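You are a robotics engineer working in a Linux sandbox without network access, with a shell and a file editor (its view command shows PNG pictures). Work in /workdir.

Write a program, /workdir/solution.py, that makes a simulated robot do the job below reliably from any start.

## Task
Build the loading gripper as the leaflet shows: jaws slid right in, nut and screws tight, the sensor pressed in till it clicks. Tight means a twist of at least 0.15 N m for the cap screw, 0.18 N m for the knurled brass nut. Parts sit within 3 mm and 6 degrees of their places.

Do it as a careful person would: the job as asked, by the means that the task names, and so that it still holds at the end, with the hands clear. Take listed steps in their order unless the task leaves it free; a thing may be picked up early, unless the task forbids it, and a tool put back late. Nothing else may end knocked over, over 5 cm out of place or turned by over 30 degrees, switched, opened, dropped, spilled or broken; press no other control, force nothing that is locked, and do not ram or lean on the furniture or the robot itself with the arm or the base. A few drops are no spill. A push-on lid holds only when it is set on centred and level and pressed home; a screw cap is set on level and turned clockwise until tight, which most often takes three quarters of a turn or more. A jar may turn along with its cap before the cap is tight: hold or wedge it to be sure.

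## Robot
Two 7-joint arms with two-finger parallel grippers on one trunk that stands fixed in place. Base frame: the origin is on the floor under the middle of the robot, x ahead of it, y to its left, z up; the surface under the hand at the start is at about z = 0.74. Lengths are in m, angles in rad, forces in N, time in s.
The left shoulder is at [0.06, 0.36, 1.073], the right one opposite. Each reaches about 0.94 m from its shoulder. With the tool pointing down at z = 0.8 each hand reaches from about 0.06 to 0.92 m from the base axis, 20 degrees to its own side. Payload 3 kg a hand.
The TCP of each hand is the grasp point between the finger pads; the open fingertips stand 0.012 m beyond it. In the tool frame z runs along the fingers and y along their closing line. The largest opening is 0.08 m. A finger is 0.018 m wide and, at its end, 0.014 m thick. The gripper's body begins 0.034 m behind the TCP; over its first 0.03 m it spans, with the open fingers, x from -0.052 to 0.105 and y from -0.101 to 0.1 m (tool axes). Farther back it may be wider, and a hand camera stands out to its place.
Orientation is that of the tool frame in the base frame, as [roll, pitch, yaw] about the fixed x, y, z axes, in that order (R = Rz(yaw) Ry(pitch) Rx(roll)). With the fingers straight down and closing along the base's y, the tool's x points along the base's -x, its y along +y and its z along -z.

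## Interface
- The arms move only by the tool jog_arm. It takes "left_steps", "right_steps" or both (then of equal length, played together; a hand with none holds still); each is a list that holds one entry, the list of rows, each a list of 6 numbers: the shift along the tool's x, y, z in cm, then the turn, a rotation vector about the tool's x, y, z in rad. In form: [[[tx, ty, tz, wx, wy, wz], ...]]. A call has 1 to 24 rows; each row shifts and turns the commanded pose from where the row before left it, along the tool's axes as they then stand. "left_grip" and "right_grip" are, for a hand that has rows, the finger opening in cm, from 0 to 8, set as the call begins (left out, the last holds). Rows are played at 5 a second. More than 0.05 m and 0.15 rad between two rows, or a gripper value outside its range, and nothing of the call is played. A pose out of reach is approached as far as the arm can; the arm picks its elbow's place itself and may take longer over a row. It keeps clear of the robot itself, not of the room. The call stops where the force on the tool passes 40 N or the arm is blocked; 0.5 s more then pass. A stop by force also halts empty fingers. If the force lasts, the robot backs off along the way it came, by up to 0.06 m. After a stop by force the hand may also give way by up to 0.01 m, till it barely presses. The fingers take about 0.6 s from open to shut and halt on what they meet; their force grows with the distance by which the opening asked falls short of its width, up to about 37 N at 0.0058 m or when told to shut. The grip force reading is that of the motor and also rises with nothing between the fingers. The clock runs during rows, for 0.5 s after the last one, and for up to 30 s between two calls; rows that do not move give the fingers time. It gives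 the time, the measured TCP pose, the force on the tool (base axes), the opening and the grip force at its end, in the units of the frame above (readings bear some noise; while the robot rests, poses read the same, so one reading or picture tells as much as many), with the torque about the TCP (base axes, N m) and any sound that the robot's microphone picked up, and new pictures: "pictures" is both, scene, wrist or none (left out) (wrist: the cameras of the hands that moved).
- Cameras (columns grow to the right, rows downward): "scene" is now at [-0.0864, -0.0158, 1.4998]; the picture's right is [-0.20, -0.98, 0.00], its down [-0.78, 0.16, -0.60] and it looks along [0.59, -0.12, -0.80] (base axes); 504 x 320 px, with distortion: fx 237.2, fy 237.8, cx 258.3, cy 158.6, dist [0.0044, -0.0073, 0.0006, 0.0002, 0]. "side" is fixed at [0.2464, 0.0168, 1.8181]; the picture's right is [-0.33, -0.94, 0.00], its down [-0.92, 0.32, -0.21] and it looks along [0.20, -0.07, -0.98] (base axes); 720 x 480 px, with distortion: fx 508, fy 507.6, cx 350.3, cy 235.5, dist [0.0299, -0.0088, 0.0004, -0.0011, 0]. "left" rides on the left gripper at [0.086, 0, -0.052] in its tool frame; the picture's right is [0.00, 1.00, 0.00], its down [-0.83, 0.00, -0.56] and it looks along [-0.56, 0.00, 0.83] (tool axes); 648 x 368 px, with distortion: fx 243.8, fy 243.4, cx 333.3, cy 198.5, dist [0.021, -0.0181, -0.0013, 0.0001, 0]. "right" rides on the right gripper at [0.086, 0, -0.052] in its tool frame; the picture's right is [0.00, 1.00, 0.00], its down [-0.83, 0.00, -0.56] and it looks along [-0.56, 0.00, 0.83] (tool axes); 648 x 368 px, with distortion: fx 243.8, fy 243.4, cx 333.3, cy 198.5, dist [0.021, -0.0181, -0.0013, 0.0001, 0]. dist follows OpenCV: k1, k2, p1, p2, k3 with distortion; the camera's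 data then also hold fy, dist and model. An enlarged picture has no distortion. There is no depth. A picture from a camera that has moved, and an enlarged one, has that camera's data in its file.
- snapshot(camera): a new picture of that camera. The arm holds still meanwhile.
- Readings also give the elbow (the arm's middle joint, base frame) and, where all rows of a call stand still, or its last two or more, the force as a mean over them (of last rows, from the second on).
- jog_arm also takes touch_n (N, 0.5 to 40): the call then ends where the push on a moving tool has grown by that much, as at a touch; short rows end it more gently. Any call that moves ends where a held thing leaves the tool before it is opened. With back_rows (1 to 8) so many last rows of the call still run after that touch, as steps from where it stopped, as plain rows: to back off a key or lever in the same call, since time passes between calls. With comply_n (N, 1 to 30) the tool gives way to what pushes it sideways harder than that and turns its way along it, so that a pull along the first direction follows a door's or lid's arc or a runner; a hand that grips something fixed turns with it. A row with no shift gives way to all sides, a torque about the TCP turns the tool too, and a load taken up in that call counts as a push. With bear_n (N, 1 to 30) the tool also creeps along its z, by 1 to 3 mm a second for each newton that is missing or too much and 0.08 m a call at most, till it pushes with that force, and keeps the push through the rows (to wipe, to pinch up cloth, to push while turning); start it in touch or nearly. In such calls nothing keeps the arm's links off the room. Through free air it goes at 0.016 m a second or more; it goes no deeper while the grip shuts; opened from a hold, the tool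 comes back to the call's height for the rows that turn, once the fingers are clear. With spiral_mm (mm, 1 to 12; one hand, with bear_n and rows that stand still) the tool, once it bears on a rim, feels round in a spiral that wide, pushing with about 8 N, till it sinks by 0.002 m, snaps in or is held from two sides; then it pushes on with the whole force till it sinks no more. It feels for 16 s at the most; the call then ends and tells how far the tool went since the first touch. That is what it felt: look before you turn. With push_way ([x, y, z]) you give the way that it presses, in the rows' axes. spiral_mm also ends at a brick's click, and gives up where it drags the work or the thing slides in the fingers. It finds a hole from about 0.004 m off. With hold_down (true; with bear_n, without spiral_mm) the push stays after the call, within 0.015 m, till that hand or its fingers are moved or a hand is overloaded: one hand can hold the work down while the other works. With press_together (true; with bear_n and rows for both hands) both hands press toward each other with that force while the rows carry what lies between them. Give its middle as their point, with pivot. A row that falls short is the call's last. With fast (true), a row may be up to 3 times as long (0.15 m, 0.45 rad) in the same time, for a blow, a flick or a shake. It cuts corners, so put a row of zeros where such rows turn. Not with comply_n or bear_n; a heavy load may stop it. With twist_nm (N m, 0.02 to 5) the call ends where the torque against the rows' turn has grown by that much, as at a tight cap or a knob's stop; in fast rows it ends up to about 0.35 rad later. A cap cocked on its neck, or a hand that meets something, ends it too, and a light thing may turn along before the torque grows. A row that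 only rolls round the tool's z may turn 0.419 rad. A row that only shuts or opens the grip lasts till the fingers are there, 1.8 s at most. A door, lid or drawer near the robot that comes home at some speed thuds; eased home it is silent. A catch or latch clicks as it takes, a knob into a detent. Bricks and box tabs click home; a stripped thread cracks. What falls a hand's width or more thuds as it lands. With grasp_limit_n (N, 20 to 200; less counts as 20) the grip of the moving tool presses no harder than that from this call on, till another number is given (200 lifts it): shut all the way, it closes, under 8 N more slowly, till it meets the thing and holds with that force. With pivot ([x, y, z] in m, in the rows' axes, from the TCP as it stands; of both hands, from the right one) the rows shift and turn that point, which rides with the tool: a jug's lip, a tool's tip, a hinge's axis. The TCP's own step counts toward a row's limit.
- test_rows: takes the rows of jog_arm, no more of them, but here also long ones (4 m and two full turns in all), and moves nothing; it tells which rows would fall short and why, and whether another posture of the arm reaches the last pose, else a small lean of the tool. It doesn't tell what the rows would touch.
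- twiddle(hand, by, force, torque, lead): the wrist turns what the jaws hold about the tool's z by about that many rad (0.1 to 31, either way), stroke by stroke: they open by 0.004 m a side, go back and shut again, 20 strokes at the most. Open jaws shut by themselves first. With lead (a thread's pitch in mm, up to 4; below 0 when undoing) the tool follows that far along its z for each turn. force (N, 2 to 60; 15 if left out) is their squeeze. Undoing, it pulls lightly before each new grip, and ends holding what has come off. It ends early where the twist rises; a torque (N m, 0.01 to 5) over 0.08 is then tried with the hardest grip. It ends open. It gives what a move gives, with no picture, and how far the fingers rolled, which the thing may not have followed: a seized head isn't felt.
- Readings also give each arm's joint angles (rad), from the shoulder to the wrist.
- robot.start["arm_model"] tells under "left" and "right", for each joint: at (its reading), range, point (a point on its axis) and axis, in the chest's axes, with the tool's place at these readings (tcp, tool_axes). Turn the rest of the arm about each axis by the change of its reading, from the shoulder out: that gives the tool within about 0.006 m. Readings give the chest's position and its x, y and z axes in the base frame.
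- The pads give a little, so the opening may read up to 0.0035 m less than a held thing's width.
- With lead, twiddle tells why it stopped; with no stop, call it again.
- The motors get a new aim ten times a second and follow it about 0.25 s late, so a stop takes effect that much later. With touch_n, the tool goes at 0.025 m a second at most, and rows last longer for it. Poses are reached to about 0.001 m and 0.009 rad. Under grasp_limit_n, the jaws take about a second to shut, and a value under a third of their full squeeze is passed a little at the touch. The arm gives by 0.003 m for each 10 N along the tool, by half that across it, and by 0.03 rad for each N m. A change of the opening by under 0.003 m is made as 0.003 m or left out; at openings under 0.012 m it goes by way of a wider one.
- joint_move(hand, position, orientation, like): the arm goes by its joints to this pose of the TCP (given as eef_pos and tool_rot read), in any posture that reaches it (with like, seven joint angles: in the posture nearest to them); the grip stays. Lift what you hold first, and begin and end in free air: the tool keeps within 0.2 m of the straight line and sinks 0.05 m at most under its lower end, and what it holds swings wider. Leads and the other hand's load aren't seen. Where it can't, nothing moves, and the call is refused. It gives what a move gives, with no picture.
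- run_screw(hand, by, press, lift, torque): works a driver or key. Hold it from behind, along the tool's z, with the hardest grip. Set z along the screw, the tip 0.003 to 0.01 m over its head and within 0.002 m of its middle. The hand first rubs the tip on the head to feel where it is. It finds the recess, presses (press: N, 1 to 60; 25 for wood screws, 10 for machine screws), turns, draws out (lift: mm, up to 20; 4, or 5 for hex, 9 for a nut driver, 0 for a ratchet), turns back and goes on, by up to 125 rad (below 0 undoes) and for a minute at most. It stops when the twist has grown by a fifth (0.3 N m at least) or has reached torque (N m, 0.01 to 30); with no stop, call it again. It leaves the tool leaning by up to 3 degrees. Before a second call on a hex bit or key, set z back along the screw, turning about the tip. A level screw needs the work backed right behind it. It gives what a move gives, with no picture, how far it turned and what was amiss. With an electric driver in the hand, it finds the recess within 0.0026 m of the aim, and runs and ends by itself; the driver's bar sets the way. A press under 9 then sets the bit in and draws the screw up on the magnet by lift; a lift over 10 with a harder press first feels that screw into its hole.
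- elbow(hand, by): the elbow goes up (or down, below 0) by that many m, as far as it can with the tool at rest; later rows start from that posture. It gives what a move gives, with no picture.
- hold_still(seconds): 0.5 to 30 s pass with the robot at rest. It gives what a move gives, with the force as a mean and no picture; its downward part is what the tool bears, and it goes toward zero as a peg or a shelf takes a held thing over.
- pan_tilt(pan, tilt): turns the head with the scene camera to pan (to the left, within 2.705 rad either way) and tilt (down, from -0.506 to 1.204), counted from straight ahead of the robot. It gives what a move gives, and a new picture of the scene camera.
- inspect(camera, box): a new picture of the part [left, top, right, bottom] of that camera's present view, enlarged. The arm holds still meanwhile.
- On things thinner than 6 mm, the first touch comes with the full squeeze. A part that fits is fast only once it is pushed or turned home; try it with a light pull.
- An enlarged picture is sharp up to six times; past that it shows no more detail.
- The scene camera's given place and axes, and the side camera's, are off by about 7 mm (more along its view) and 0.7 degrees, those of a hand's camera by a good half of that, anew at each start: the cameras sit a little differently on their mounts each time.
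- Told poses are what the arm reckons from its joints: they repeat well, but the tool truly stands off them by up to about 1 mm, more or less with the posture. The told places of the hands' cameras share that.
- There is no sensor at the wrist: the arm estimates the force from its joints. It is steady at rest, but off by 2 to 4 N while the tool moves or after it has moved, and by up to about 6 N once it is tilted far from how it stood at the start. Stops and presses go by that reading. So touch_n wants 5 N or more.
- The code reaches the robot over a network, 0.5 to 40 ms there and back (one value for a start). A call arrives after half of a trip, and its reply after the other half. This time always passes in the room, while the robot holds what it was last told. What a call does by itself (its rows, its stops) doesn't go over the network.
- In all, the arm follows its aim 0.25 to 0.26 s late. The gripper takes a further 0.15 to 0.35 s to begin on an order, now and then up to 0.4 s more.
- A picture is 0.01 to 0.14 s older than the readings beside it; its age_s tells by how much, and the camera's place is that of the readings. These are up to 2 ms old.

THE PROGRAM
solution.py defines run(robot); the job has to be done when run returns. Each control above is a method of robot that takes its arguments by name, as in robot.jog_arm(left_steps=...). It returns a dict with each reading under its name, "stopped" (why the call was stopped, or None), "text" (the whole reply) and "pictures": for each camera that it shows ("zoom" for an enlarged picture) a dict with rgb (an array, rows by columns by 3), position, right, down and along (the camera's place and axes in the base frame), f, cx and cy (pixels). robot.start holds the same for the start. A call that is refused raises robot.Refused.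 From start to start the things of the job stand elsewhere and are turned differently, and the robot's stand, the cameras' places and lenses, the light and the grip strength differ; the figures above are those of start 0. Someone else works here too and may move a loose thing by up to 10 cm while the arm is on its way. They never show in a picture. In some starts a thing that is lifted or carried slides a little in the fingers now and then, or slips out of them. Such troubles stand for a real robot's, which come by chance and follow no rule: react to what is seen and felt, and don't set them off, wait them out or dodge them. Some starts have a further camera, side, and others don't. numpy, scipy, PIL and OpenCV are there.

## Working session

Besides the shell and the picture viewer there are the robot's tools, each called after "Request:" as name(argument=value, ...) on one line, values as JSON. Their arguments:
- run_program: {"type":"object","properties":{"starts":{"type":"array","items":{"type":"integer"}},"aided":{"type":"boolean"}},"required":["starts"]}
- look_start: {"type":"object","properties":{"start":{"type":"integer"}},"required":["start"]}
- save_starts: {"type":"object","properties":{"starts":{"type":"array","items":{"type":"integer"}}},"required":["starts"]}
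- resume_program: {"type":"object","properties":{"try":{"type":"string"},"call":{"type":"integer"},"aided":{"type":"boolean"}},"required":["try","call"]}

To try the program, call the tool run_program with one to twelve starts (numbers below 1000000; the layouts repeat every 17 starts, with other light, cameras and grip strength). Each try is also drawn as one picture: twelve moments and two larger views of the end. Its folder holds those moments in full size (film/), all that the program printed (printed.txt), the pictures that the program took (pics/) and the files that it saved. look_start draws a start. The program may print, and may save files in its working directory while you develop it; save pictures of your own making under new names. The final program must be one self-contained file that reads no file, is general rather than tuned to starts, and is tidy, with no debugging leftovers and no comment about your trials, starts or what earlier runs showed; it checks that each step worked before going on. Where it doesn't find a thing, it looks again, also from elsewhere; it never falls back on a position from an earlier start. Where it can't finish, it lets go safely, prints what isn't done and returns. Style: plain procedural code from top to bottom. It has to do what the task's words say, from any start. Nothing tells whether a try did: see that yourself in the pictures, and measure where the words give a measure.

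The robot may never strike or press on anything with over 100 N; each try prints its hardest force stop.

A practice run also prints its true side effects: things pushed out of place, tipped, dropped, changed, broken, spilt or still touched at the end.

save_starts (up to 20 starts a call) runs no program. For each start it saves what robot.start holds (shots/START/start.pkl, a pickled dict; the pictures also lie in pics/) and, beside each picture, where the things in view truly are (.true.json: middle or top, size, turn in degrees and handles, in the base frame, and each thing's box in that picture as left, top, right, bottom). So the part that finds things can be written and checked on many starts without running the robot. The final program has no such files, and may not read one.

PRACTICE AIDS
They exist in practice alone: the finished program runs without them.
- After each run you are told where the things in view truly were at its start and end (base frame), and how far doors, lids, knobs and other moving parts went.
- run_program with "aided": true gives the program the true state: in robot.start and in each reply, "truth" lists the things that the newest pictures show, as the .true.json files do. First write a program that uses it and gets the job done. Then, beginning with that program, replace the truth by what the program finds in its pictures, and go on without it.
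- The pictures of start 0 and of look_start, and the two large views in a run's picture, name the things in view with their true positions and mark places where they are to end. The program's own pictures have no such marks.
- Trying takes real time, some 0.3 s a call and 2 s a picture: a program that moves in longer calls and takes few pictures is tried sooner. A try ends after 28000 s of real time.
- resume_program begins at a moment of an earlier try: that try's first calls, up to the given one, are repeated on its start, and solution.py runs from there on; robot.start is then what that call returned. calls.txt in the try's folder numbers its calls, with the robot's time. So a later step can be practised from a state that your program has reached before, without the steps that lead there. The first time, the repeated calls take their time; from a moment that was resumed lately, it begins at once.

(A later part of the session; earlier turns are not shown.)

```bash
cd /workdir && for d in runs/049_start*; do echo "== $d"; grep -h 'DROP\|plan \|clearing\|  grip\|  held' $d/log.txt | grep -B3 DROP | cut -c1-170; done | cut -c1-170 | head -120
```

```text
== runs/049_start34
== runs/049_start36
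[302 c233]   held [-0.109  0.     0.019  0.52  -2.273  1.219] 0.91 22.9
[316 c246] plan nut right to fitted 1.55 [ 0.405 -0.392  0.746] tilts [0, 0] grip [ 0.   0.  13.5]
[329 c257]   grip 25.0 32.0 [ 0.  -0.1  1.5]
[331 c258] DROP jog_arm [ 405.6 -391.1  868.8] 0 lean 0.2 F [-0.4  0.4  0. ] T [-0.06 -0.02 -0.12] w 0.0 25.3 ['stopped in row 8 (right hand): the held thing left the too
[338 c263] clearing nut right 2.34 3.41 [ 0.394 -0.426  0.753] 0.026000000000000002 30 5838
[361 c275]   grip 24.299999999999997 31.8 [-0.1  2.   2.2]
[364 c276] DROP jog_arm [ 396.5 -430.6  930.1] -50 lean 30.3 F [0.7 1.3 0. ] T [-0.21  0.04  0.11] w 0.0 23.4 ['heard: thud', 'stopped in row 11 (right hand): the held th
--
[392 c292]   grip 24.299999999999997 32.0 [-0.8  0.9  2.2]
[414 c302] plan nut left to fitted 0.82 [ 0.384 -0.19   0.746] tilts [0, 0] grip [ 0.   0.  13.5]
[429 c314]   grip 25.8 32.3 [-0.8 -1.  -0.5]
[431 c315] DROP jog_arm [ 382.4 -187.4  888.1] 75 lean 0.1 F [ 0.3 -0.3 -2.7] T [-0.02 -0.1  -0.09] w 0.0 25.2 ['stopped in row 9 (left hand): the held thing left the too
--
[810 c512]   held [-0.292  0.059  0.209  2.686  1.672 -1.466] 0.81 11.7
[820 c521] clearing screw right 1.92 1.92 [ 0.569 -0.285  0.746] 0.028 10 186
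[851 c533]   grip 25.0 32.2 [-0.2  1.3  1.3]
[859 c536] DROP joint_move [ 418.3 -161.6  962.1] -167 lean 9.8 F [0.2 1.1 0.9] T [-0.09 -0.11  0.01] w 0.0 24.9 ['heard: thud', 'stopped (right hand): the held thing lef
== runs/049_start37
[1294 c858]   grip 14.7 43.2 [-0.5 -2.1  2.2]
[1298 c861]   held [  -3.989    0.062    8.136   -3.219 -359.497    4.195] 0.72 14.3
[1298 c862]   held [-0.031  0.032  0.018  0.45   0.021 -0.28 ] 0.92 14.3
[1302 c863] DROP joint_move [540.1 124.1 941.7] -167 lean 22.2 F [-0.9  0.1 -0.1] T [ 0.17 -0.24  0.13] w 0.0 30.5 ['heard: thud, thud', 'stopped (right hand): the held t
--
[1378 c900]   grip 17.5 42.5 [ 1.  -2.2 -0.2]
[1396 c910] plan sensor left to fitted 3.67 [0.44  0.252 0.749] tilts [42, 53] grip [-8.69   0.    37.996]
[1410 c921]   grip 14.7 42.5 [ 1.5 -1.1  0.2]
[1412 c922] DROP jog_arm [434.7 266.4 874.6] -72 lean 41.8 F [ 1.9 -3.3 -1.4] T [0.11 0.26 0.07] w 0.0 34.1 ['stopped in row 9 (left hand): the held thing left the tool; 
== runs/049_start38
[212 c120] plan jaw left to fitted 0.73 [ 0.381 -0.016  0.757] tilts [0, 0] grip [ 0.  0. 28.]
[224 c131]   grip 17.9 27.8 [ 0.8  1.8 -1.3]
[227 c134]   held [ 0.065 -0.089 -0.452  6.926 -0.671  0.017] 0.84 17.9
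[230 c135] DROP joint_move [447.4 -49.  923.8] 50 lean 0.1 F [ 1.5  1.3 -2.1] T [0.02 0.17 0.2 ] w 0.0 22.1 ['heard: thud', 'stopped (left hand): the held thing left the 
== runs/049_start39
[781 c488]   held [-0.146 -0.016  0.092 -0.297  3.532 -0.957] 0.98 11.799999999999999
[791 c497] clearing screw right 1.31 1.31 [ 0.614 -0.138  0.746] 0.016 10 1319
[821 c509]   grip 12.0 37.3 [-0.3  0.1  2. ]
[834 c513] DROP jog_arm [ 380.4 -175.8  766.9] 113 lean 10.2 F [-0.4  0.8  2.7] T [-0.18  0.08  0.08] w 0.0 28.6 ["stopped in row 14 (right hand): the force on the tool c
== runs/049_start40
[391 c269]   held [ 0.022  0.02   0.032 -0.393  2.335  0.006] 0.96 24.299999999999997
[587 c306] plan finger left to fitted 0.82 [0.616 0.313 0.765] tilts [0, 0] grip [-21.5   0.   40. ]
[602 c318]   grip 21.499999999999996 40.1 [ 1.5 -1.2  0.8]
[604 c319] DROP jog_arm [634.9 313.8 852.9] -178 lean 0.1 F [ 0.8 -0.4  1.4] T [ 0.05 -0.07 -0.06] w 0.0 31.4 ['stopped in row 6 (left hand): the held thing left the tool
--
[661 c373]   held [-0.046  0.057  0.059 -3.015 16.028 -3.572] 0.82 21.499999999999996
[670 c382] clearing finger right 3.01 3.02 [ 0.592 -0.065  0.765] 0.012 10 976
[690 c394]   grip 6.8 39.8 [ 1.  -2.3  4.8]
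[690 c395] DROP jog_arm [572.6 -62.9 811.8] -100 lean 10.2 F [1.9 0.1 0.7] T [0.   0.19 0.04] w 0.0 30.5 ['stopped in row 3 (right hand): the held thing left the tool; th
[696 c400] clearing finger right 1.99 2.02 [ 0.597 -0.06   0.765] 0.01 10 1094
[719 c412]   grip 7.199999999999999 39.9 [ 0.9 -2.3  4.4]
[720 c413] DROP jog_arm [576.8 -61.9 811.3] -90 lean 10.4 F [ 0.1 -1.2  2.1] T [ 0.    0.02 -0.06] w 0.0 27.1 ['stopped in row 3 (right hand): the held thing left the too
--
[988 c544] plan screw right to fitted 2.99 [ 0.418 -0.151  0.745] tilts [13, 67] grip [ 8.315  0.    24.444]
[1007 c555]   grip 11.799999999999999 40.0 [ 1.9 -1.1  2.1]
[1011 c558]   held [-0.39   0.153 -0.424  3.567 22.725  8.611] 0.93 11.799999999999999
[1013 c559] DROP joint_move [ 456.7 -125.5  920.2] -10 lean 17.1 F [ 1.  -0.1 -1.5] T [0.03 0.23 0.26] w 0.0 31.2 ['heard: thud', 'stopped (right hand): the held thing le
== runs/049_start41
== runs/049_start42
[539 c316]   held [  0.183   0.041  -0.117   2.215 -12.896   0.625] 0.76 21.6
[549 c325] plan finger left to fitted 0.6 [0.539 0.435 0.765] tilts [0, 0] grip [-21.5   0.   40. ]
[562 c336]   grip 21.6 26.0 [ 0.7 -2.3  0.1]
[564 c337] DROP jog_arm [550.9 447.4 890.5] -135 lean 0.2 F [ 1.4 -1.6 -3.1] T [0.24 0.11 0.04] w 0.0 19.9 ['stopped in row 8 (left hand): the held thing left the tool; t
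--
[636 c384]   held [-0.55  -0.026  0.363 -1.652 46.388 -1.919] 0.78 21.6
[646 c393] clearing finger left 1.9 2.04 [0.547 0.526 0.751] 0.012 20 10390
[669 c404]   grip 9.9 26.0 [-0.3 -1.1 -0.1]
[676 c407] DROP joint_move [582.3 319.8 888.6] 47 lean 25.6 F [ 1.4 -3.5 -0.6] T [0.37 0.   0.25] w 0.0 20.4 ['heard: thud', 'stopped (left hand): the held thing left the
== runs/049_start43
== runs/049_start44
```

```bash
cd /workdir && for d in runs/049_start* runs/045_start*; do grep -h '  press' $d/log.txt | cut -c1-250 | sed 's/T \[.*\] w/w/'; done; grep -B14 -A22 'does not go down' runs/049_start41/log.txt | cut -c1-200
```

```text
[1274 c813]   press [509.8  18.6 836.6] -90 lean 0.1 F [0.4 0.5 1.3] w 0.009 0.3 ['heard: snap', 'stops so far: 1, the hardest at 40 N', 'stopped in row 19 (right hand): the force on the tool passed its limit at 40 N (the readin
[1341 c887]   press [459.9  68.5 837.1] -91 lean 0.2 F [-0.5  0.6  2.5] w 0.0 24.9 ['heard: snap', "stopped in row 23 (right hand): the force on the tool changed by as much as was asked; the commanded pose now lies on the row's 
[1462 c962]   press [559.6 167.1 836.4] 120 lean 0.1 F [ 0.  -1.1 -0.6] w 0.0 32.9 ['heard: snap', "stopped in row 20 (left hand): the force on the tool changed by as much as was asked; the commanded pose now lies on the row's l
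[1475 c909]   press [509.   17.8 836.4] -90 lean 0.0 F [ 2.9 -3.4  2.7] w 0.0 21.2 ['heard: snap', "stopped in row 20 (right hand): the force on the tool changed by as much as was asked; the commanded pose now lies on the row's 
[1370 c876]   press [458.6  67.9 836.3] 105 lean 0.2 F [-1.1 -0.4  1.2] w 0.0 25.8 ['heard: snap', "stopped in row 22 (left hand): the force on the tool changed by as much as was asked; the commanded pose now lies on the row's l
[1614 c967]   press [509.8 118.1 836.3] 105 lean 0.1 F [ 0.9 -0.6 -1. ] w 0.0 31.1 ['heard: snap', "stopped in row 19 (left hand): the force on the tool changed by as much as was asked; the commanded pose now lies on the row's line
[1457 c967]   press [609.6 118.6 836.3] 105 lean 0.1 F [-0.8  0.6 -0.6] w 0.0 23.1 ['heard: snap', "stopped in row 21 (left hand): the force on the tool changed by as much as was asked; the commanded pose now lies on the row's l
[1650 c1054]   press [659.7 167.5 836.7] 120 lean 0.1 F [3.7 1.2 0.4] w 0.0 19.8 ['heard: snap', "stopped in row 22 (left hand): the force on the tool changed by as much as was asked; the commanded pose now lies on the row's lin
[1357 c851]   press [559.6  17.8 836.6] 105 lean 0.1 F [ 0.6 -1.4  0. ] w 0.0 29.3 ['heard: snap', "stopped in row 24 (left hand): the force on the tool changed by as much as was asked; the commanded pose now lies on the row's l
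[1346 c871]   press [458.7  67.5 836.6] 105 lean 0.0 F [ 1.3 -1.1 -0.8] w 0.0 24.4 ['heard: snap', "stopped in row 20 (left hand): the force on the tool changed by as much as was asked; the commanded pose now lies on the row's line
[1455 c937]   press [458.9  67.8 835.7] 105 lean 0.2 F [-0.7  0.7  1.2] w 0.0 22.3 ['heard: snap', "stopped in row 18 (left hand): the force on the tool changed by as much as was asked; the commanded pose now lies on the row's l
[1473 c893]   press [510.1 118.2 836.6] -90 lean 0.0 F [-0.7 -1.4 -1.3] w 0.0 25.6 ['heard: snap', "stopped in row 22 (right hand): the force on the tool changed by as much as was asked; the commanded pose now lies on the row's 
[1384 c861]   press [609.  118.  836.8] -90 lean 0.2 F [1.9 1.7 1.4] w 0.0 25.8 ['heard: snap', "stopped in row 23 (right hand): the force on the tool changed by as much as was asked; the commanded pose now lies on the row's lin
[1623 c1045]   press [659.5 167.5 836.7] 120 lean 0.1 F [-1.2  0.4  0.9] w 0.0 14.3 ['heard: snap', "stopped in row 24 (left hand): the force on the tool changed by as much as was asked; the commanded pose now lies on the row's 
[1385 c870]   press [459.2  67.1 836.2] 105 lean 0.1 F [-1.9 -0.1  2.1] w 0.0 28.3 ['heard: snap', "stopped in row 20 (left hand): the force on the tool changed by as much as was asked; the commanded pose now lies on the row's l
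[1534 c972]   press [559.3 166.9 836.1] -89 lean 0.4 F [ -8.  -12.7  32.3] w 0.0 15.9 []
[1511 c922]   press [509.8 117.  836.7] -90 lean 0.1 F [-1.3  1.   1.3] w 0.0 33.7 ['heard: snap', "stopped in row 21 (right hand): the force on the tool changed by as much as was asked; the commanded pose now lies on the row's 
[1363 c901]   sight sensor [ 0.277 -0.74  -0.02   0.28  -0.205  0.021] 0.9
[1365 c902]   arrive [-0.909 -0.501  0.213 -3.033  2.901  1.585]
[1366 c904]   sight sensor [-0.189  0.364  0.135  0.648 -1.344  0.049] 0.92
[1367 c905]   arrive [-0.376 -0.32   0.203 -2.819  3.246  2.199]
[1368 c906]   creep [-0.705 -0.331  0.222 -3.151  2.244  1.257] [-0.9 -0.3 -0.7] 
[1370 c907]   creep [-0.49  -0.388  0.253 -2.49   2.248  3.145] [-0.8 -0.5 -0.2] 
[1371 c908]   grip 14.8 30.5 [-0.5 -0.2 -0.8]
[1374 c911]   held [-0.92   0.205  0.321 -0.77   2.936 -2.875] 0.49 14.399999999999999
[1382 c914]   body [ 0.365 -0.347  0.071  0.    -0.     4.335] 0.94
[1382 c915]   base holder [ 0.339  0.03   0.135 -0.024  0.195 -0.001] 0.75
[1382 c916]   held [-0.161  0.03   0.169 -0.068  3.749 -0.292] 0.39 14.399999999999999
[1384 c917]   arrive [ 0.047 -0.142 -0.081 -1.391 -4.528 -0.953]
[1386 c918]   creep [-0.929  0.043  0.911 -1.39  -6.528 -0.919] [-5.5  1.4  2. ] 
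[1387 c919]   creep [-0.291  1.271  5.161 -4.356 -4.525 -0.685] [-9.1  7.9  4.7] 
[1387 c919] TROUBLE it does not go down 
[1390 c920]   creep [ 0.462 -1.952 -6.268  3.035  2.004  0.226] [-2.6 -0.1 -4.5] 
[1392 c923]   held [  -0.547   -0.209   -2.427   -2.304 -306.764   -4.585] 0.35 14.399999999999999
[1400 c924] put down sensor [0.485 0.238 0.753] [ 0.  0. -1.] [ 0.999  0.001 -0.038]
[1402 c925]   creep [-0.275  0.027 37.899 -0.59  -4.    -1.238] [-1.2  0.6 -1. ] stopped in row 12 (left hand): the force on the tool changed
[1404 c926]   creep [-0.677  0.159 37.498 -0.59  -4.    -1.238] [-0.8  0.4 -1.6] stopped in row 4 (left hand): the force on the tool changed 
[1413 c933] closer sensor [0.509 0.254 0.749] [('table', False, 0.751, 0.72), ('table', True, 0.751, 0.62)]
[1413 c933] found sensor [0.509 0.254 0.749] -151 0.72
[1413 c933] plan sensor left to fitted 3.0 [0.509 0.254 0.749] tilts [42, 52] grip [-8.69   0.    37.996]
[1419 c937]   sight sensor [ 0.435 -0.527 -0.327 -3.051 -0.601 -0.232] 0.77
[1421 c938]   arrive [-0.08   0.292  0.759  4.836 -0.685 -1.389]
[1422 c940]   sight sensor [-0.291  0.023 -0.134 -0.763 -0.117 -0.058] 0.81
[1423 c941]   arrive [ 0.218  0.073  0.48   5.345  1.2   -1.957]
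[1424 c942]   creep [-0.492 -0.171  0.619  5.345  1.2   -1.957] [ 0.5 -0.1 -1.3] 
[1425 c943]   creep [-0.198  0.014  0.48   5.345  1.2   -1.957] [ 0.4  0.1 -1. ] 
[1426 c944]   grip 14.8 30.1 [ 0.3  0.4 -1.1]
[1430 c947]   held [  1.131  -0.075   0.595   7.856  -3.045 -10.239] 0.91 14.8
[1436 c950]   body [ 0.106  0.003  0.251 -0.     0.    -1.931] 0.95
[1436 c951]   base holder [-0.269  0.048  0.061 -0.698  0.635  0.001] 0.83
[1436 c952]   held [ -0.106   0.072   0.408  -4.991 -42.363   5.568] 0.91 14.8
[1438 c953]   arrive [ 0.22  -0.013  0.056  1.425  0.255 -5.271]
[1440 c954]   creep [ 0.464  0.01   0.387 -0.575  0.25  -5.271] [-0.7  0.1 -0.2] 
[1442 c955]   creep [ 0.173  0.039  0.268 -0.575  0.25  -5.271] [-1.1  0.2 -0.1] 
```

```bash
cd /workdir && grep -n 'held\|TROUBLE\|onward\|plan key\|tight\|stroke' runs/049_start42/log.txt | sed -n '/plan key/,$p' | cut -c1-150 | head -100
```

```text
354:[868 c550] plan key right to screw 5.71 [ 0.835 -0.195  0.799] tilts [24, 24] grip [-1.22   0.    98.141]
362:[886 c565]   held [ 0.302 -0.088 -0.543  0.313 -7.678  3.018] 0.92 17.7
365:[891 c571]   held [-0.164 -0.032  0.185  1.779 -0.604  2.737] 0.95 17.7
369:[898 c576]   stroke 0 -1.1 [-0.222 -0.991 18.694] 1.189 False
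370:[903 c579]   held [ 0.265 -0.046 -0.062  3.192  3.13  -3.084] 0.97 17.7
372:[909 c582]   stroke 1 -1.5 [-0.31  -0.476 18.043] 1.196 False
373:[914 c585]   held [ 0.338  0.024 -0.186 -1.71  -0.296 -1.214] 0.95 17.7
375:[920 c588]   stroke 2 -1.9 [-0.412 -0.771 18.077] 1.208 False
376:[925 c591]   held [-0.101 -0.017  0.288  1.122  2.409  2.792] 0.96 17.7
378:[931 c594]   stroke 3 -2.3 [-0.362 -1.288 17.57 ] 1.22 False
379:[936 c597]   held [ 0.139  0.009  0.032  0.745  2.352 -1.219] 0.96 17.7
381:[942 c600]   stroke 4 -2.7 [-1.071 -0.86  17.083] 1.227 False
382:[948 c603]   held [ 0.183 -0.006 -0.033  2.035  3.404  0.316] 0.96 17.7
384:[954 c606]   stroke 5 -3.1 [-0.321 -0.794 16.754] 1.237 False
385:[959 c609]   held [ 0.253 -0.007 -0.008 -0.311  2.791  1.51 ] 0.95 17.7
387:[964 c612]   stroke 6 -3.6 [-0.32  -0.258 16.357] 1.244 False
388:[970 c615]   held [ 0.088  0.025  0.064 -0.855 -1.677 -0.259] 0.96 17.7
390:[975 c618]   stroke 7 -4.0 [-1.352 -0.728 15.857] 1.241 False
391:[980 c621]   held [ 0.181  0.001  0.042  0.654  0.898 -1.621] 0.97 17.7
395:[987 c626]   stroke 8 -4.6 [-1.314 -1.192 15.551] 1.244 False
396:[992 c629]   held [ 0.043  0.006  0.093 -0.614  0.93   0.882] 0.96 17.7
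398:[998 c632]   stroke 9 -5.1 [-0.633 -1.729 14.948] 1.257 False
399:[1003 c635]   held [ 0.426 -0.015 -0.199  0.453  0.933 -2.048] 0.97 17.7
401:[1009 c638]   stroke 10 -5.5 [-0.362 -0.846 14.754] 1.246 False
402:[1014 c641]   held [ 0.07  -0.024  0.081  0.916 -1.121  0.635] 0.97 17.7
405:[1021 c645]   stroke 11 -5.9 [-1.211 -1.017 14.247] 1.253 False
406:[1026 c648]   held [ 0.086  0.029  0.069 -0.687 -0.639 -0.059] 0.97 17.7
408:[1032 c651]   stroke 12 -6.3 [-0.96  -1.597 14.05 ] 1.257 False
409:[1037 c654]   held [ 0.256  0.005 -0.031 -0.368  0.858  0.203] 0.97 17.7
410:[1037 c654] TROUBLE the key has slid in the fingers 
412:[1042 c658]   held [-0.111 -0.03   0.121 -0.28  -3.11   0.197] 0.93 17.7
413:[1042 c658] onward key right to screw 4.43
416:[1044 c663]   held [-0.04   0.024  0.001 -0.005 -0.341  0.1  ] 0.96 17.7
420:[1051 c668]   stroke 0 -7.2 [-1.113 -0.988 12.719] 1.19 False
421:[1056 c671]   held [ 0.143  0.003 -0.037  0.567 -1.226  0.123] 0.97 17.7
423:[1062 c674]   stroke 1 -7.6 [-0.72  -0.147 12.29 ] 1.208 False
424:[1068 c677]   held [ 0.167  0.002 -0.019  0.766 -6.013  0.032] 0.97 17.7
426:[1074 c680]   stroke 2 -8.0 [-1.353 -1.559 11.922] 1.215 False
427:[1079 c683]   held [-0.058 -0.008  0.147 -0.462  1.242  0.46 ] 0.96 17.7
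431:[1088 c689]   stroke 3 -8.4 [ 0.262 -1.084 12.314] -0.489 True
435:[1096 c697] CHECKPOINT tight0
436:[1096 c699]   held [ 0.121  0.004 -0.073 -3.944 -6.553 -2.402] 0.94 17.7
437:[1096 c699] onward key right to screw 3.42
441:[1101 c706]   held [-0.152 -0.     0.152  0.015  2.654  0.632] 0.91 17.7
446:[1109 c712]   stroke 0 -2.0 [-0.404  0.722 18.242] 1.415 False
447:[1114 c715]   held [ 0.336  0.002 -0.018  4.322  3.147  0.096] 0.94 17.7
449:[1120 c718]   stroke 1 -2.5 [-0.127  1.116 17.933] 1.429 False
450:[1125 c721]   held [ 0.385  0.014 -0.107 -0.251  3.867  0.406] 0.93 17.7
452:[1131 c724]   stroke 2 -2.9 [ 0.24   1.283 17.784] 1.433 False
453:[1136 c727]   held [ 0.061 -0.025  0.118 -1.395  2.036  0.322] 0.94 17.7
455:[1142 c730]   stroke 3 -3.3 [-0.029  0.96  17.256] 1.438 False
456:[1147 c733]   held [ 0.216 -0.005 -0.033  0.353 -0.834  0.101] 0.93 17.7
458:[1153 c736]   stroke 4 -3.7 [ 0.122  0.987 16.799] 1.445 False
459:[1158 c739]   held [ 0.185 -0.002  0.064 -1.102  0.55   0.23 ] 0.92 17.7
461:[1164 c742]   stroke 5 -4.1 [-0.168  0.647 16.259] 1.442 False
462:[1169 c745]   held [ 0.236 -0.    -0.058  2.458 -0.504 -1.419] 0.94 17.7
464:[1175 c748]   stroke 6 -4.5 [-0.702  1.273 15.732] 1.443 False
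465:[1180 c751]   held [ 0.253  0.013 -0.038  0.513  6.866 -0.087] 0.94 17.7
467:[1186 c754]   stroke 7 -5.0 [ 0.355  1.018 15.564] 1.452 False
468:[1192 c757]   held [ 0.125  0.011  0.091 -0.939 -0.122  0.298] 0.94 17.7
472:[1198 c762]   stroke 8 -5.0 [-0.273  1.32  15.136] 1.45 False
473:[1203 c765]   held [ 0.223 -0.02  -0.006  2.292 -3.332 -0.243] 0.94 17.7
475:[1209 c768]   stroke 9 -5.4 [ 0.689  1.533 14.727] 1.457 False
476:[1214 c771]   held [ 0.167  0.017  0.013 -1.961 -4.233  0.894] 0.95 17.7
477:[1214 c771] TROUBLE the key has slid in the fingers 
479:[1219 c775]   held [-0.123 -0.011  0.04   0.115 -1.982  0.279] 0.95 17.7
480:[1219 c775] onward key right to screw 3.44
483:[1221 c780]   held [ 0.372 -0.02  -0.339 -0.719  1.573 -0.438] 0.87 17.7
487:[1228 c785]   stroke 0 -6.4 [-0.716  1.285 14.021] 1.108 False
488:[1234 c788]   held [ 0.299 -0.008 -0.101 -0.071  1.544 -4.073] 0.89 17.7
490:[1240 c791]   stroke 1 -6.8 [ 0.088  1.502 14.01 ] 1.122 False
491:[1245 c794]   held [ 0.183  0.018  0.056 -1.131  0.875 -0.527] 0.88 17.7
493:[1251 c797]   stroke 2 -7.2 [-0.338  1.619 13.371] 1.143 False
494:[1256 c800]   held [ 0.269 -0.007 -0.019  0.312  2.214 -0.505] 0.89 17.7
496:[1262 c803]   stroke 3 -7.6 [-0.251  1.333 13.119] 1.143 False
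497:[1267 c806]   held [ 0.317  0.021 -0.026  0.999  2.645 -0.766] 0.87 17.7
499:[1273 c809]   stroke 4 -8.0 [-0.55   1.256 12.797] 1.152 False
500:[1278 c812]   held [ 0.374 -0.046 -0.085  3.125  7.469 -0.899] 0.86 17.7
502:[1284 c815]   stroke 5 -8.5 [ 0.242 -0.42  17.213] 1.176 False
503:[1289 c818]   held [ 0.195  0.034  0.032 -4.525  2.106  2.14 ] 0.77 17.7
504:[1289 c818] TROUBLE the key has slid in the fingers 
506:[1294 c822]   held [-0.274  0.028  0.211 -0.306 -6.483  0.002] 0.92 17.7
507:[1294 c822] onward key right to screw 3.46
510:[1296 c827]   held [ 0.26  -0.016 -0.187 -0.118  5.218 -0.004] 0.84 17.7
514:[1303 c832]   stroke 0 -7.9 [-0.202  0.842 12.42 ] 1.1 False
515:[1308 c835]   held [ 0.257  0.007  0.065 -2.607  0.095 -3.386] 0.82 17.7
519:[1320 c841]   stroke 1 -8.3 [-0.654  0.987 12.943] 0.164 True
523:[1328 c849] CHECKPOINT tight1
524:[1329 c851]   held [ 0.192  0.06   0.076 -1.365  1.568  0.75 ] 0.9 17.7
525:[1329 c851] onward key right to screw 3.45
528:[1332 c857]   held [-0.644  0.029  0.648  1.861 -2.686  1.847] 0.92 17.7
532:[1340 c862]   stroke 0 -2.0 [ 0.72  -0.088 17.931] 1.316 False
533:[1345 c865]   held [ 0.26  -0.077 -0.044  6.526  2.43   0.321] 0.88 17.7
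536:[1351 c869]   stroke 1 -2.5 [ 0.952 -0.866 17.584] 1.325 False
537:[1356 c872]   held [ 0.284 -0.04  -0.035 -0.239  2.746  1.329] 0.87 17.7
539:[1362 c875]   stroke 2 -2.9 [ 1.552  1.105 22.289] 1.332 False
540:[1367 c878]   held [ 0.086 -0.002  0.197 -1.284  0.907  0.948] 0.9 17.7
542:[1373 c881]   stroke 3 -3.3 [ 0.885 -0.482 17.066] 1.34 False
543:[1378 c884]   held [ 0.226 -0.03  -0.009  1.443  1.582  0.507] 0.89 17.7
545:[1384 c887]   stroke 4 -3.7 [ 1.352 -0.631 16.603] 1.34 False
```

```bash
cd /workdir; ls; wc -l src/*.py; cat dev/clean.py; cat dev/sub.py; cat dev/build.sh
```

```text
dev
old
pics
runs
shots
solution.py
src
start0
tools_tmp.py
v
    82 src/10_geometry.py
    92 src/20_shapes.py
   184 src/25_parts.py
   122 src/30_fit.py
   340 src/35_find.py
   191 src/40_arm.py
   125 src/45_room.py
   218 src/50_look.py
   294 src/55_plan.py
   429 src/60_carry.py
   378 src/70_steps.py
  2455 total
"""Joins the sources without the debugging calls: clean.py OUT"""
import ast, glob, sys
text = ''.join(open(f).read() for f in sorted(glob.glob('/workdir/src/[0-9]*.py')))
drop = set()
for node in ast.walk(ast.parse(text)):
    if isinstance(node, ast.Expr) and isinstance(node.value, ast.Call) and getattr(node.value.func, 'id', '') in ('note', 'show', 'keep', 'say', 'checkpoint'):
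        drop |= set(range(node.lineno, node.end_lineno + 1))
out = ''.join(l for i, l in enumerate(text.splitlines(True), 1) if i not in drop)
tree = ast.parse(out)
open(sys.argv[1], 'w').write(out)
names = [n.id for n in ast.walk(tree) if isinstance(n, ast.Name) and isinstance(n.ctx, ast.Load)]
for n in tree.body:
    for name in [n.name] if isinstance(n, (ast.FunctionDef, ast.ClassDef)) else [m.id for t in getattr(n, 'targets', []) for m in ast.walk(t) if isinstance(m, ast.Name)]:
        if name not in names: print('unused', name)
for f in ast.walk(tree):
    if isinstance(f, ast.FunctionDef):
        loads = {n.id for n in ast.walk(f) if isinstance(n, ast.Name) and isinstance(n.ctx, ast.Load)}
        stores = {n.id for n in ast.walk(f) if isinstance(n, ast.Name) and isinstance(n.ctx, ast.Store)} | {a.arg for a in f.args.args}
        if stores - loads - {'_'}: print('unused in', f.name, stores - loads - {'_'})
print(len(out.splitlines()), 'lines; longest', max(map(len, out.splitlines())))
def sub(f,a,b):
    f='/workdir/src/'+[x for x in __import__('os').listdir('/workdir/src') if x.startswith(f)][0]
    s=open(f).read(); assert s.count(a)==1,(f,a,s.count(a)); open(f,'w').write(s.replace(a,b))
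def redef(f,name,new):
    import re,os
    f='/workdir/src/'+[x for x in os.listdir('/workdir/src') if x.startswith(f)][0]
    s=open(f).read(); m=re.search(r'^def '+name+r'\(.*?(?=^\S|\Z)(?<=\n)',s[:],re.S|re.M)
    i=m.start(); j=re.compile(r'\n\n\n|\Z').search(s,i).start()
    tail=s[j:] if j<len(s) else '\n'
    s=s[:i]+new.strip('\n')+tail if new.strip() else s[:i]+tail.lstrip('\n')
    open(f,'w').write(s)
#!/bin/bash
# build.sh [dev files...]: joins the sources into solution.py
cd /workdir; cat src/[0-9]*.py "$@" > solution.py; python3 -c "import ast;ast.parse(open('/workdir/solution.py').read())"
```

```bash
cd /workdir; cat src/70_steps.py
```

```text
# ---------------------------------------------------------------- the steps of the leaflet
# Each step does only what is still to be done, so it can be begun again after a trouble.
# Heights are in mm over the floor of the slots, or over the foot of the part that takes the next.

POST_TOP, STAR_HOME, JAW_OUT, NUT_START, NUT_HOME, SCREW_START, SCREW_HOME, SENSOR_HOME = 49.7, 38, 42, 58.6, 51, -0.5, -7.5, 38
PITCH = 1.25
STAR_LEAD = 2 * DEG  # the nut drags the star round a little as it gets tight
STROKES = ((240, 0), (120, 3), (60, 6))  # turns (degrees) after which the key fits its socket again, and their costs
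NUT_TWIST, SCREW_TWIST = 0.25, 0.38  # well over what counts as tight, since the arm only estimates the twist


def slot(i):
    return pose_of('chuck') @ turn(Z * 120 * i * DEG)


def on_slot(kind, i):
    """The fitted thing of this kind on a slot, or None."""
    return next((thing for thing in things_of(kind, at='fitted') if (inv(slot(i)) @ thing['pose'])[0, 3] > 0), None)


def fit_on_post(kind, height, lifts):
    def places():
        poses = [slot(0) @ shift(z=height * MM) @ turn(Z * (60 * DEG + STAR_LEAD)) @ spin for spin in SPINS[::8 if kind == 'star' else 1]]
        return [site(poses, lifts, on=things_of('chuck')[0], at='fitted', entry=(POST_TOP - height) * MM)]
    if not things_of(kind, at='fitted'):
        carry(kind, places, lower)


def jaw_sites(i):
    return [site([slot(i) @ shift(JAW_OUT * MM)], sweep=[shift(x * MM) for x in (0, 25, 52)], on=things_of('chuck')[0], at='fitted',
                 entry=0, above=0.08)]


def slide_in(leg):
    """Sets the held jaw's nose on the ledge and slides it along its slot to the ring; each go at another height."""
    hand, pose = leg['hand'], bring(leg)[0]
    jaw, hold = state['held'][hand]
    height = (-0.4, 0.0, 0.5)[jaw['puts'] % 3]

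    def at(out, higher=0.0):
        return pose @ shift(out * MM, 0, (height + higher) * MM) @ inv(hold)
    arrive(hand, at(51, 3), 0.05)
    creep(hand, at(51), 0.005)
    for out, speed in ((40, 0.007), (22, 0.02), (3, 0.02), (-1.5, 0.004)):
        if creep(hand, at(out), speed, 14 if out > 0 else 10) > 3.5 * MM:
            creep(hand, at(53, 0.4), 0.008, 20)
            raise Trouble('the jaw sticks in its slot')
    let_go(hand, pose, 'fitted')


def stands_out(thing):
    """How far a jaw, or the finger on it, stands out of its place along the slot."""
    return (thing['pose'] - pose_of('chuck'))[:3, 3] @ thing['pose'][:3, 0] - (JAW_OUT + 6 * (thing['kind'] == 'finger')) * MM


def push_jaw(i):
    """Pushes a jaw that stands out of its place in again with the shut fingers, and checks it."""
    shown = on_slot('finger', i) or on_slot('jaw', i)
    for _ in range(3):
        out = stands_out(shown)
        note('jaw', i, 'out', out / MM)
        if out < 1.4 * MM:
            return
        behind = slot(i) @ shift((JAW_OUT + 26 + 4) * MM + out, 0, 17 * MM)
        poses = [behind @ turn(Y * tilt * DEG) @ shift(9 * MM, 0, 12 * MM) @ spin @ DOWN for tilt in (0, 20) for spin in SPINS[::12]]
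        hand, pose = go_over(easiest(poses, lifts=(0, 5) if shown['kind'] == 'jaw' else (0, 7, 14)), 0.07)
        arrive(hand, raised(pose, 0.03), opening=0)
        if creep(hand, pose, 0.02) > 2 * MM:
            raise Trouble('the fingers do not get behind the jaw')
        creep(hand, shift(*-slot(i)[:3, 0] * (out + 6 * MM)) @ pose, 0.005, 10)
        move(hand, pose, 0.03)
        move(hand, hover_over(pose))
        follow(riders(shown), slot(i), slot(i) @ shift(-out))
        sight_base(look_at(shown), shown)
    raise Trouble('a jaw does not stay in')


def fit_jaws():
    for i in range(3):
        if not on_slot('jaw', i):
            carry('jaw', lambda: jaw_sites(i), slide_in)
            checkpoint(f'jaw{i}')
        push_jaw(i)


def true_star(least, most):
    """Sees to it that the star's arms stand that far ahead of the middles between the slots. Returns whether it had to be turned.

    The fingers turn it by shutting on one arm at the place where that arm belongs."""
    star = things_of('star')[0]
    for count in range(4):
        seen, score = sight_fitted(look_at(star), star)
        if not sits(star, seen, score):
            raise Trouble('the star is not to be seen in its place')
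        star['pose'] = levelled(seen, star['pose'])
        ahead = wrap(heading(inv(slot(0)) @ seen) - 60 * DEG, 120 * DEG)
        note('star ahead', ahead / DEG)
        if least < ahead < most:
            return count > 0
        width = 0.01 + 0.09 * abs(ahead - STAR_LEAD)
        poses = [slot(i) @ turn(Z * (60 * DEG + STAR_LEAD)) @ shift(34 * MM, 0, (STAR_HOME + 11) * MM) @ spin @ DOWN
                 for i in range(3) for spin in SPINS[::12]]
        hand, pose = go_over(easiest(poses, width, star), 0.05)
        local = inv(pose_of('chuck')) @ pose
        resight_body(hand)
        pose = pose_of('chuck') @ local
        arrive(hand, raised(pose, 0.012), 0.05, opening=width + 2 * PLAY)
        if creep(hand, pose, 0.01) > 2 * MM:
            raise Trouble('the fingers came down on the star')
        grip(hand, 0, 20)
        say('  pinch', hand, state['now'])
        grip(hand, width + 2 * PLAY)
        move(hand, hover_over(pose), 0.1)
    raise Trouble('the star does not stay turned as it should')


def fit_star():
    fit_on_post('star', STAR_HOME, (0.3,))
    true_star(STAR_LEAD - 1.5 * DEG, STAR_LEAD + 1.5 * DEG)


def nut_sites():
    return [site([pose_of('chuck') @ shift(z=NUT_START * MM) @ spin for spin in SPINS], on=things_of('chuck')[0], at='fitted',
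                 entry=4 * MM, sweep=[turn(-Z * angle) for angle in (0, 1.0, 2.0, 3.1)], centred=True)]


def start_nut(leg):
    """Sets the held nut on its thread and gives it half a turn."""
    hand, pose = leg['hand'], bring(leg)[0]
    hold = state['held'][hand][1]
    arrive(hand, raised(pose, 7 * MM) @ inv(hold), 0.04)
    creep(hand, raised(pose, 3 * MM) @ inv(hold), 0.005)
    jog(hand, [STILL] * 8, bear_n=6)
    if (tool(hand) @ hold - pose)[2, 3] > 2.2 * MM:
        jog(hand, [STILL] * 3, bear_n=8, spiral_mm=3)
    note('  nut on', gap(pose, tool(hand) @ hold) / MM, reading(hand, 'force'))
    if (tool(hand) @ hold - pose)[2, 3] > 2.2 * MM:
        raise Trouble('the nut does not go on its thread')
    jog(hand, [gap(np.eye(4), hold @ turn(-Z * 0.14) @ inv(hold))] * 22, bear_n=6)
    note('  nut turned', gap(pose, tool(hand) @ hold) / MM, reading(hand, 'force'))
    let_go(hand, raised(pose, -0.5 * MM), 'fitted')


def turn_to_middle(hand, point):
    """The upright tool pose at this point, with the wrist at least a radian from its ends."""
    low, high = joint_range(hand)
    roll = reading(hand, 'joint angles')[6]
    return placed(turn(Z * (heading(tool(hand) @ DOWN) + SIDE[hand] * (np.clip(roll, low[6] + 1, high[6] - 1) - roll))) @ DOWN, point)


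def twist_held(hand):
    """Grips, turns on bit by bit while the pads slip over the knurls, and opens. Returns the greatest twist that the nut withstood."""
    grip(hand, 0)
    loaded = [jog(hand, rolls(0.12, 0.03))[f'{hand}_torque'][2] for _ in range(5)]
    grip(hand, reading(hand, 'width') + 2 * PLAY)
    note('  twist', max(loaded) - reading(hand, 'torque')[2], np.array(loaded) - reading(hand, 'torque')[2])
    return max(loaded) - reading(hand, 'torque')[2]


def tighten_nut(nut):
    poses = [shift(*nut['pose'][:2, 3], nut['pose'][2, 3] + 13.5 * MM) @ spin @ DOWN for spin in SPINS]
    hand = go_over(easiest(poses, 26.6 * MM, nut), 0.05)[0]
    height = (inv(pose_of('chuck')) @ nut['pose'])[2, 3] / MM
    resight_body(hand)
    for _ in range(6):
        grasp = placed(turn(Z * heading(tool(hand) @ DOWN)) @ DOWN, apply(pose_of('chuck'), Z * (height + 13.5) * MM))
        if tool(hand)[2, 3] > grasp[2, 3] + 0.02:
            arrive(hand, raised(grasp, 0.015), 0.06, opening=0.038)
        if creep(hand, grasp, 0.015) > 2 * MM:
            raise Trouble('the fingers came down on the nut')
        reply = call('twiddle', hand=hand, by=31, force=25, lead=PITCH, torque=NUT_TWIST)
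        say('  twiddle', hand, reply)
        state['aim'][hand] = tool(hand)
        height = max(height - PITCH * abs(reply['fingers rolled']) / (2 * np.pi), NUT_HOME)
        nut['pose'] = pose_of('chuck') @ shift(z=height * MM)
        if 'twist' in reply['text'] and height < NUT_HOME + 2:
            arrive(hand, turn_to_middle(hand, apply(pose_of('chuck'), Z * (NUT_HOME + 13.5) * MM)), 0.02)
            if twist_held(hand) > NUT_TWIST:
                break
    else:
        raise Trouble('the nut does not get tight')
    nut['pose'] = pose_of('chuck') @ shift(z=NUT_HOME * MM)
    move(hand, hover_over(tool(hand)), 0.1)
    grip(hand, 0.06)
    seen, score = sight_fitted(hand, nut)
    if not sits(nut, seen, score):
        raise Trouble('the nut is not down on the star')


def fit_nut():
    if not things_of('nut', at='fitted'):
        carry('nut', nut_sites, start_nut)
        checkpoint('nut on')
    tighten_nut(things_of('nut')[0])
    if true_star(-4.5 * DEG, 4.5 * DEG):
        raise Trouble('the star had turned along, so the nut has to be tried again')


def finger_sites(jaw):
    return [site([jaw['pose'] @ shift(6 * MM, 0, 27 * MM)], (0.2,), on=jaw, at='fitted', entry=7 * MM)]


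def fit_fingers():
    for i in range(3):
        if not on_slot('finger', i):
            carry('finger', lambda: finger_sites(on_slot('jaw', i)), lower)
            checkpoint(f'finger{i}')


def screw_sites(finger):
    return [site(alike('screw', finger['pose'] @ shift(z=SCREW_START * MM)), (0, 2), on=finger, at='fitted', entry=(9.5 - SCREW_START) * MM)]


def key_sites(finger, screw):
    """The key's tip a little over the screw's head, with room for a stroke; a leaning hand reaches farther but turns less."""
    tip = shift(*finger['pose'][:2, 3], screw['pose'][2, 3] + 30 * MM)
    return [site([tip @ spin for spin in SPINS], on=finger, screw=screw, at='screw', entry=0, above=0.03, centred=not cost, cost=cost,
                 tilt=27 * DEG, stroke=stroke * DEG, sweep=[turn(-Z * angle * DEG) for angle in np.linspace(0, stroke, 5)]) for stroke, cost in STROKES]


def screw_height(hand, screw, finger):
    """Measures how high the screw's tip stands over the finger's foot (mm)."""
    sight_slider(hand, finger)
    view, shape = close_up(hand, screw, 10 * MM), SHAPES['screw']
    others = screens(view, screw)
    poses = [fit_pose(view, shape, finger['pose'] @ shift(z=z * MM), [0.5 * MM, 0.5 * MM, 2 * MM] + [0.002] * 3, others, 1.5 * MM)[0]
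             for z in np.arange(SCREW_HOME, 4, 2)]
    score, seen = max(((edge_share(view, shape, pose, others), pose) for pose in poses), key=lambda pair: pair[0])
    note('  screw', gap(finger['pose'], seen) / MM, round(score, 2))
    show(view, shape, seen, others)
    if score < 0.35:
        if shown_share(view, shape, screw['pose'], others) > 0.4:
            forget(screw)
        raise Trouble('the screw is not to be seen in its hole')
    screw['pose'] = seen
    return gap(finger['pose'], seen)[2] / MM


def turn_key(hand, angle, step, axis):
    """One stroke with the key pressed on the screw. Returns whether the screw withstood the twist, also when tried slowly."""
    tip = state['held'][hand][1][:3, 3].tolist()
    jog(hand, [STILL] * 5, bear_n=7, push_way=axis.tolist())
    if not jog(hand, rolls(angle, step, axis), bear_n=7, push_way=axis.tolist(), pivot=tip, twist_nm=SCREW_TWIST)['stopped']:
        return False
    jog(hand, rolls(-0.15, 0.05, axis), pivot=tip)
    stopped = jog(hand, rolls(0.45, 0.02, axis), pivot=tip, twist_nm=SCREW_TWIST)['stopped']
    jog(hand, rolls(-0.12, 0.05, axis), pivot=tip)
    return 'torque' in (stopped or '')


def drive(leg):
    """Runs a screw home with the held key, stroke by stroke, and leaves its jaw pushed in."""
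    hand, (finger, screw, stroke) = leg['hand'], map(leg['site'].get, ('on', 'screw', 'stroke'))
    start = bring(leg)[0] @ inv(state['held'][hand][1])
    for count in range(round(68 / stroke)):
        if count % round(17 / stroke) == 0:
            height = screw_height(hand, screw, finger)
        hold = state['held'][hand][1]
        axis, tip = Z if hold[2, 2] < -np.cos(2 * DEG) else -hold[:3, 2], hold[:3, 3]
        start = turn(np.cross(start[:3, :3] @ axis, -Z)) @ start
        arrive(hand, placed(start, apply(finger['pose'], Z * (max(height, SCREW_HOME) + 26) * MM)) @ shift(*-tip), 0.04)
        tight = turn_key(hand, stroke, 0.41 if height > SCREW_HOME + 1.6 else 0.18, axis)
        note('  stroke', count, round(height, 1), (inv(finger['pose']) @ tool(hand) @ shift(*tip))[:3, 3] / MM, reading(hand, 'joint angles')[6], tight)
        if tight:
            move(hand, shift(*-finger['pose'][:3, 0] * (max(stands_out(finger), 0) + 1.2 * MM)) @ state['aim'][hand], 0.004)
        height -= PITCH * stroke / (2 * np.pi)
        turned = wrap(heading(start @ inv(tool(hand))) - stroke / 2) + stroke / 2
        clear = (apply(finger['pose'], Z * (max(height, SCREW_HOME) + 34) * MM) - apply(tool(hand), tip))[2]
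        jog(hand, [np.r_[-axis * clear / 2, 0, 0, 0]] * 2 + [STILL] + rolls(-turned, 0.41, axis), pivot=tip.tolist())
        state['aim'][hand] = tool(hand)
        if tight:
            break
        check_hold(leg)
    move(hand, raised(tool(hand), 0.02), 0.05)
    screw['tight'] = screw_height(hand, screw, finger) < SCREW_HOME + 1 and tight
    move(hand, raised(tool(hand), 0.03))
    if not screw['tight']:
        raise Trouble('the screw is not tight yet')


def fit_screws():
    for i in range(3):
        if not on_slot('screw', i):
            carry('screw', lambda: screw_sites(on_slot('finger', i)), lower)
            checkpoint(f'screw{i}')
    for i in range(3):
        if not on_slot('screw', i).get('tight'):
            carry('key', lambda: key_sites(on_slot('finger', i), on_slot('screw', i)), drive)
            checkpoint(f'tight{i}')


def return_key():
    if not any(abs(heading(key['pose'] @ inv(state['key at first']))) < 15 * DEG for key in things_of('key', at='stand')):
        carry('key', stand_sites, lower)


def clicked():
    return 'snap' in state['sounds'] or 'click' in state['sounds']


def press_sensor(sensor):
    """Presses the sensor home with the shut fingers, harder if it does not click."""
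    top = Z * (SENSOR_HOME + 46 + 12) * MM
    hand, pose = go_over(easiest([pose_of('holder') @ shift(*top) @ spin @ DOWN for spin in SPINS], without=sensor), 0.05)
    resight_body(hand)
    pose = placed(pose, apply(pose_of('holder'), top))
    for force in (22, 33):
        if not clicked():
            arrive(hand, raised(pose, 0.008), 0.04, opening=0)
            move(hand, raised(pose, -0.018), 0.004, touch_n=force)
            say('  press', hand, state['now'])
            move(hand, raised(pose, 0.012), 0.03)
    move(hand, hover_over(pose), opening=0.06)
    sensor['pose'] = pose_of('holder') @ shift(z=SENSOR_HOME * MM)
    seen, score = sight_fitted(hand, sensor)
    if not sits(sensor, seen, score) or not (clicked() or gap(sensor['pose'], seen)[2] < 0.4 * MM):
        state['sounds'] = ''
        raise Trouble('the sensor has not clicked home')


def sensor_sites():
    holder = things_of('holder')[0]
    return [site(alike('sensor', holder['pose'] @ shift(z=(SENSOR_HOME + 2) * MM)), (0, 3), on=holder, at='fitted', entry=18 * MM)]


def fit_sensor():
    if not things_of('sensor', at='fitted'):
        carry('sensor', sensor_sites, lower)
        state['sounds'] = ''
        checkpoint('sensor in')
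    press_sensor(things_of('sensor')[0])


def check_jaws():
    for i in range(3):
        sight_base(look_at(on_slot('finger', i)), on_slot('finger', i))
        push_jaw(i)


STEPS = [('finding the parts', 2, survey), ('the ring', 8, fit_on_post, 'ring', 0, (0.5, 4, 6, 8, 10)), ('the jaws', 14, fit_jaws),
         ('the buffer', 8, fit_on_post, 'buffer', 24, (0.5, 4)), ('the star', 8, fit_star),
         ('the nut', 8, fit_nut), ('the fingers', 14, fit_fingers), ('the screws', 20, fit_screws), ('the sensor', 8, fit_sensor),
         ('checking the jaws', 4, check_jaws), ('putting the key back', 6, return_key)]


def leave():
    """Leaves nothing in the hands and takes them out of the way."""
    for hand, (thing, _) in list(state['held'].items()):
        if thing['kind'] == 'key' and thing['puts'] < 5 and things_of('stand'):
            return_key()
        else:
            put_down(hand)
    for hand in HANDS:
        travel(hand, parking(hand))


def work(steps):
    for i, (name, *step) in enumerate(steps):
        try:
            persist(*step)
            checkpoint(name)
        except Trouble as trouble:
            print(f'Stopped at {name}: {trouble}. Not done: {", ".join(step[0] for step in steps[i:])}.')
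            for hand in HANDS:
                persist(2, lift_clear, hand)
            return
    print('The loading gripper is built.')


def run(robot):
    begin(robot)
    try:
        work(STEPS)
        persist(3, leave)
    except Trouble as trouble:
        print(f'The hands could not be cleared away: {trouble}.')
```

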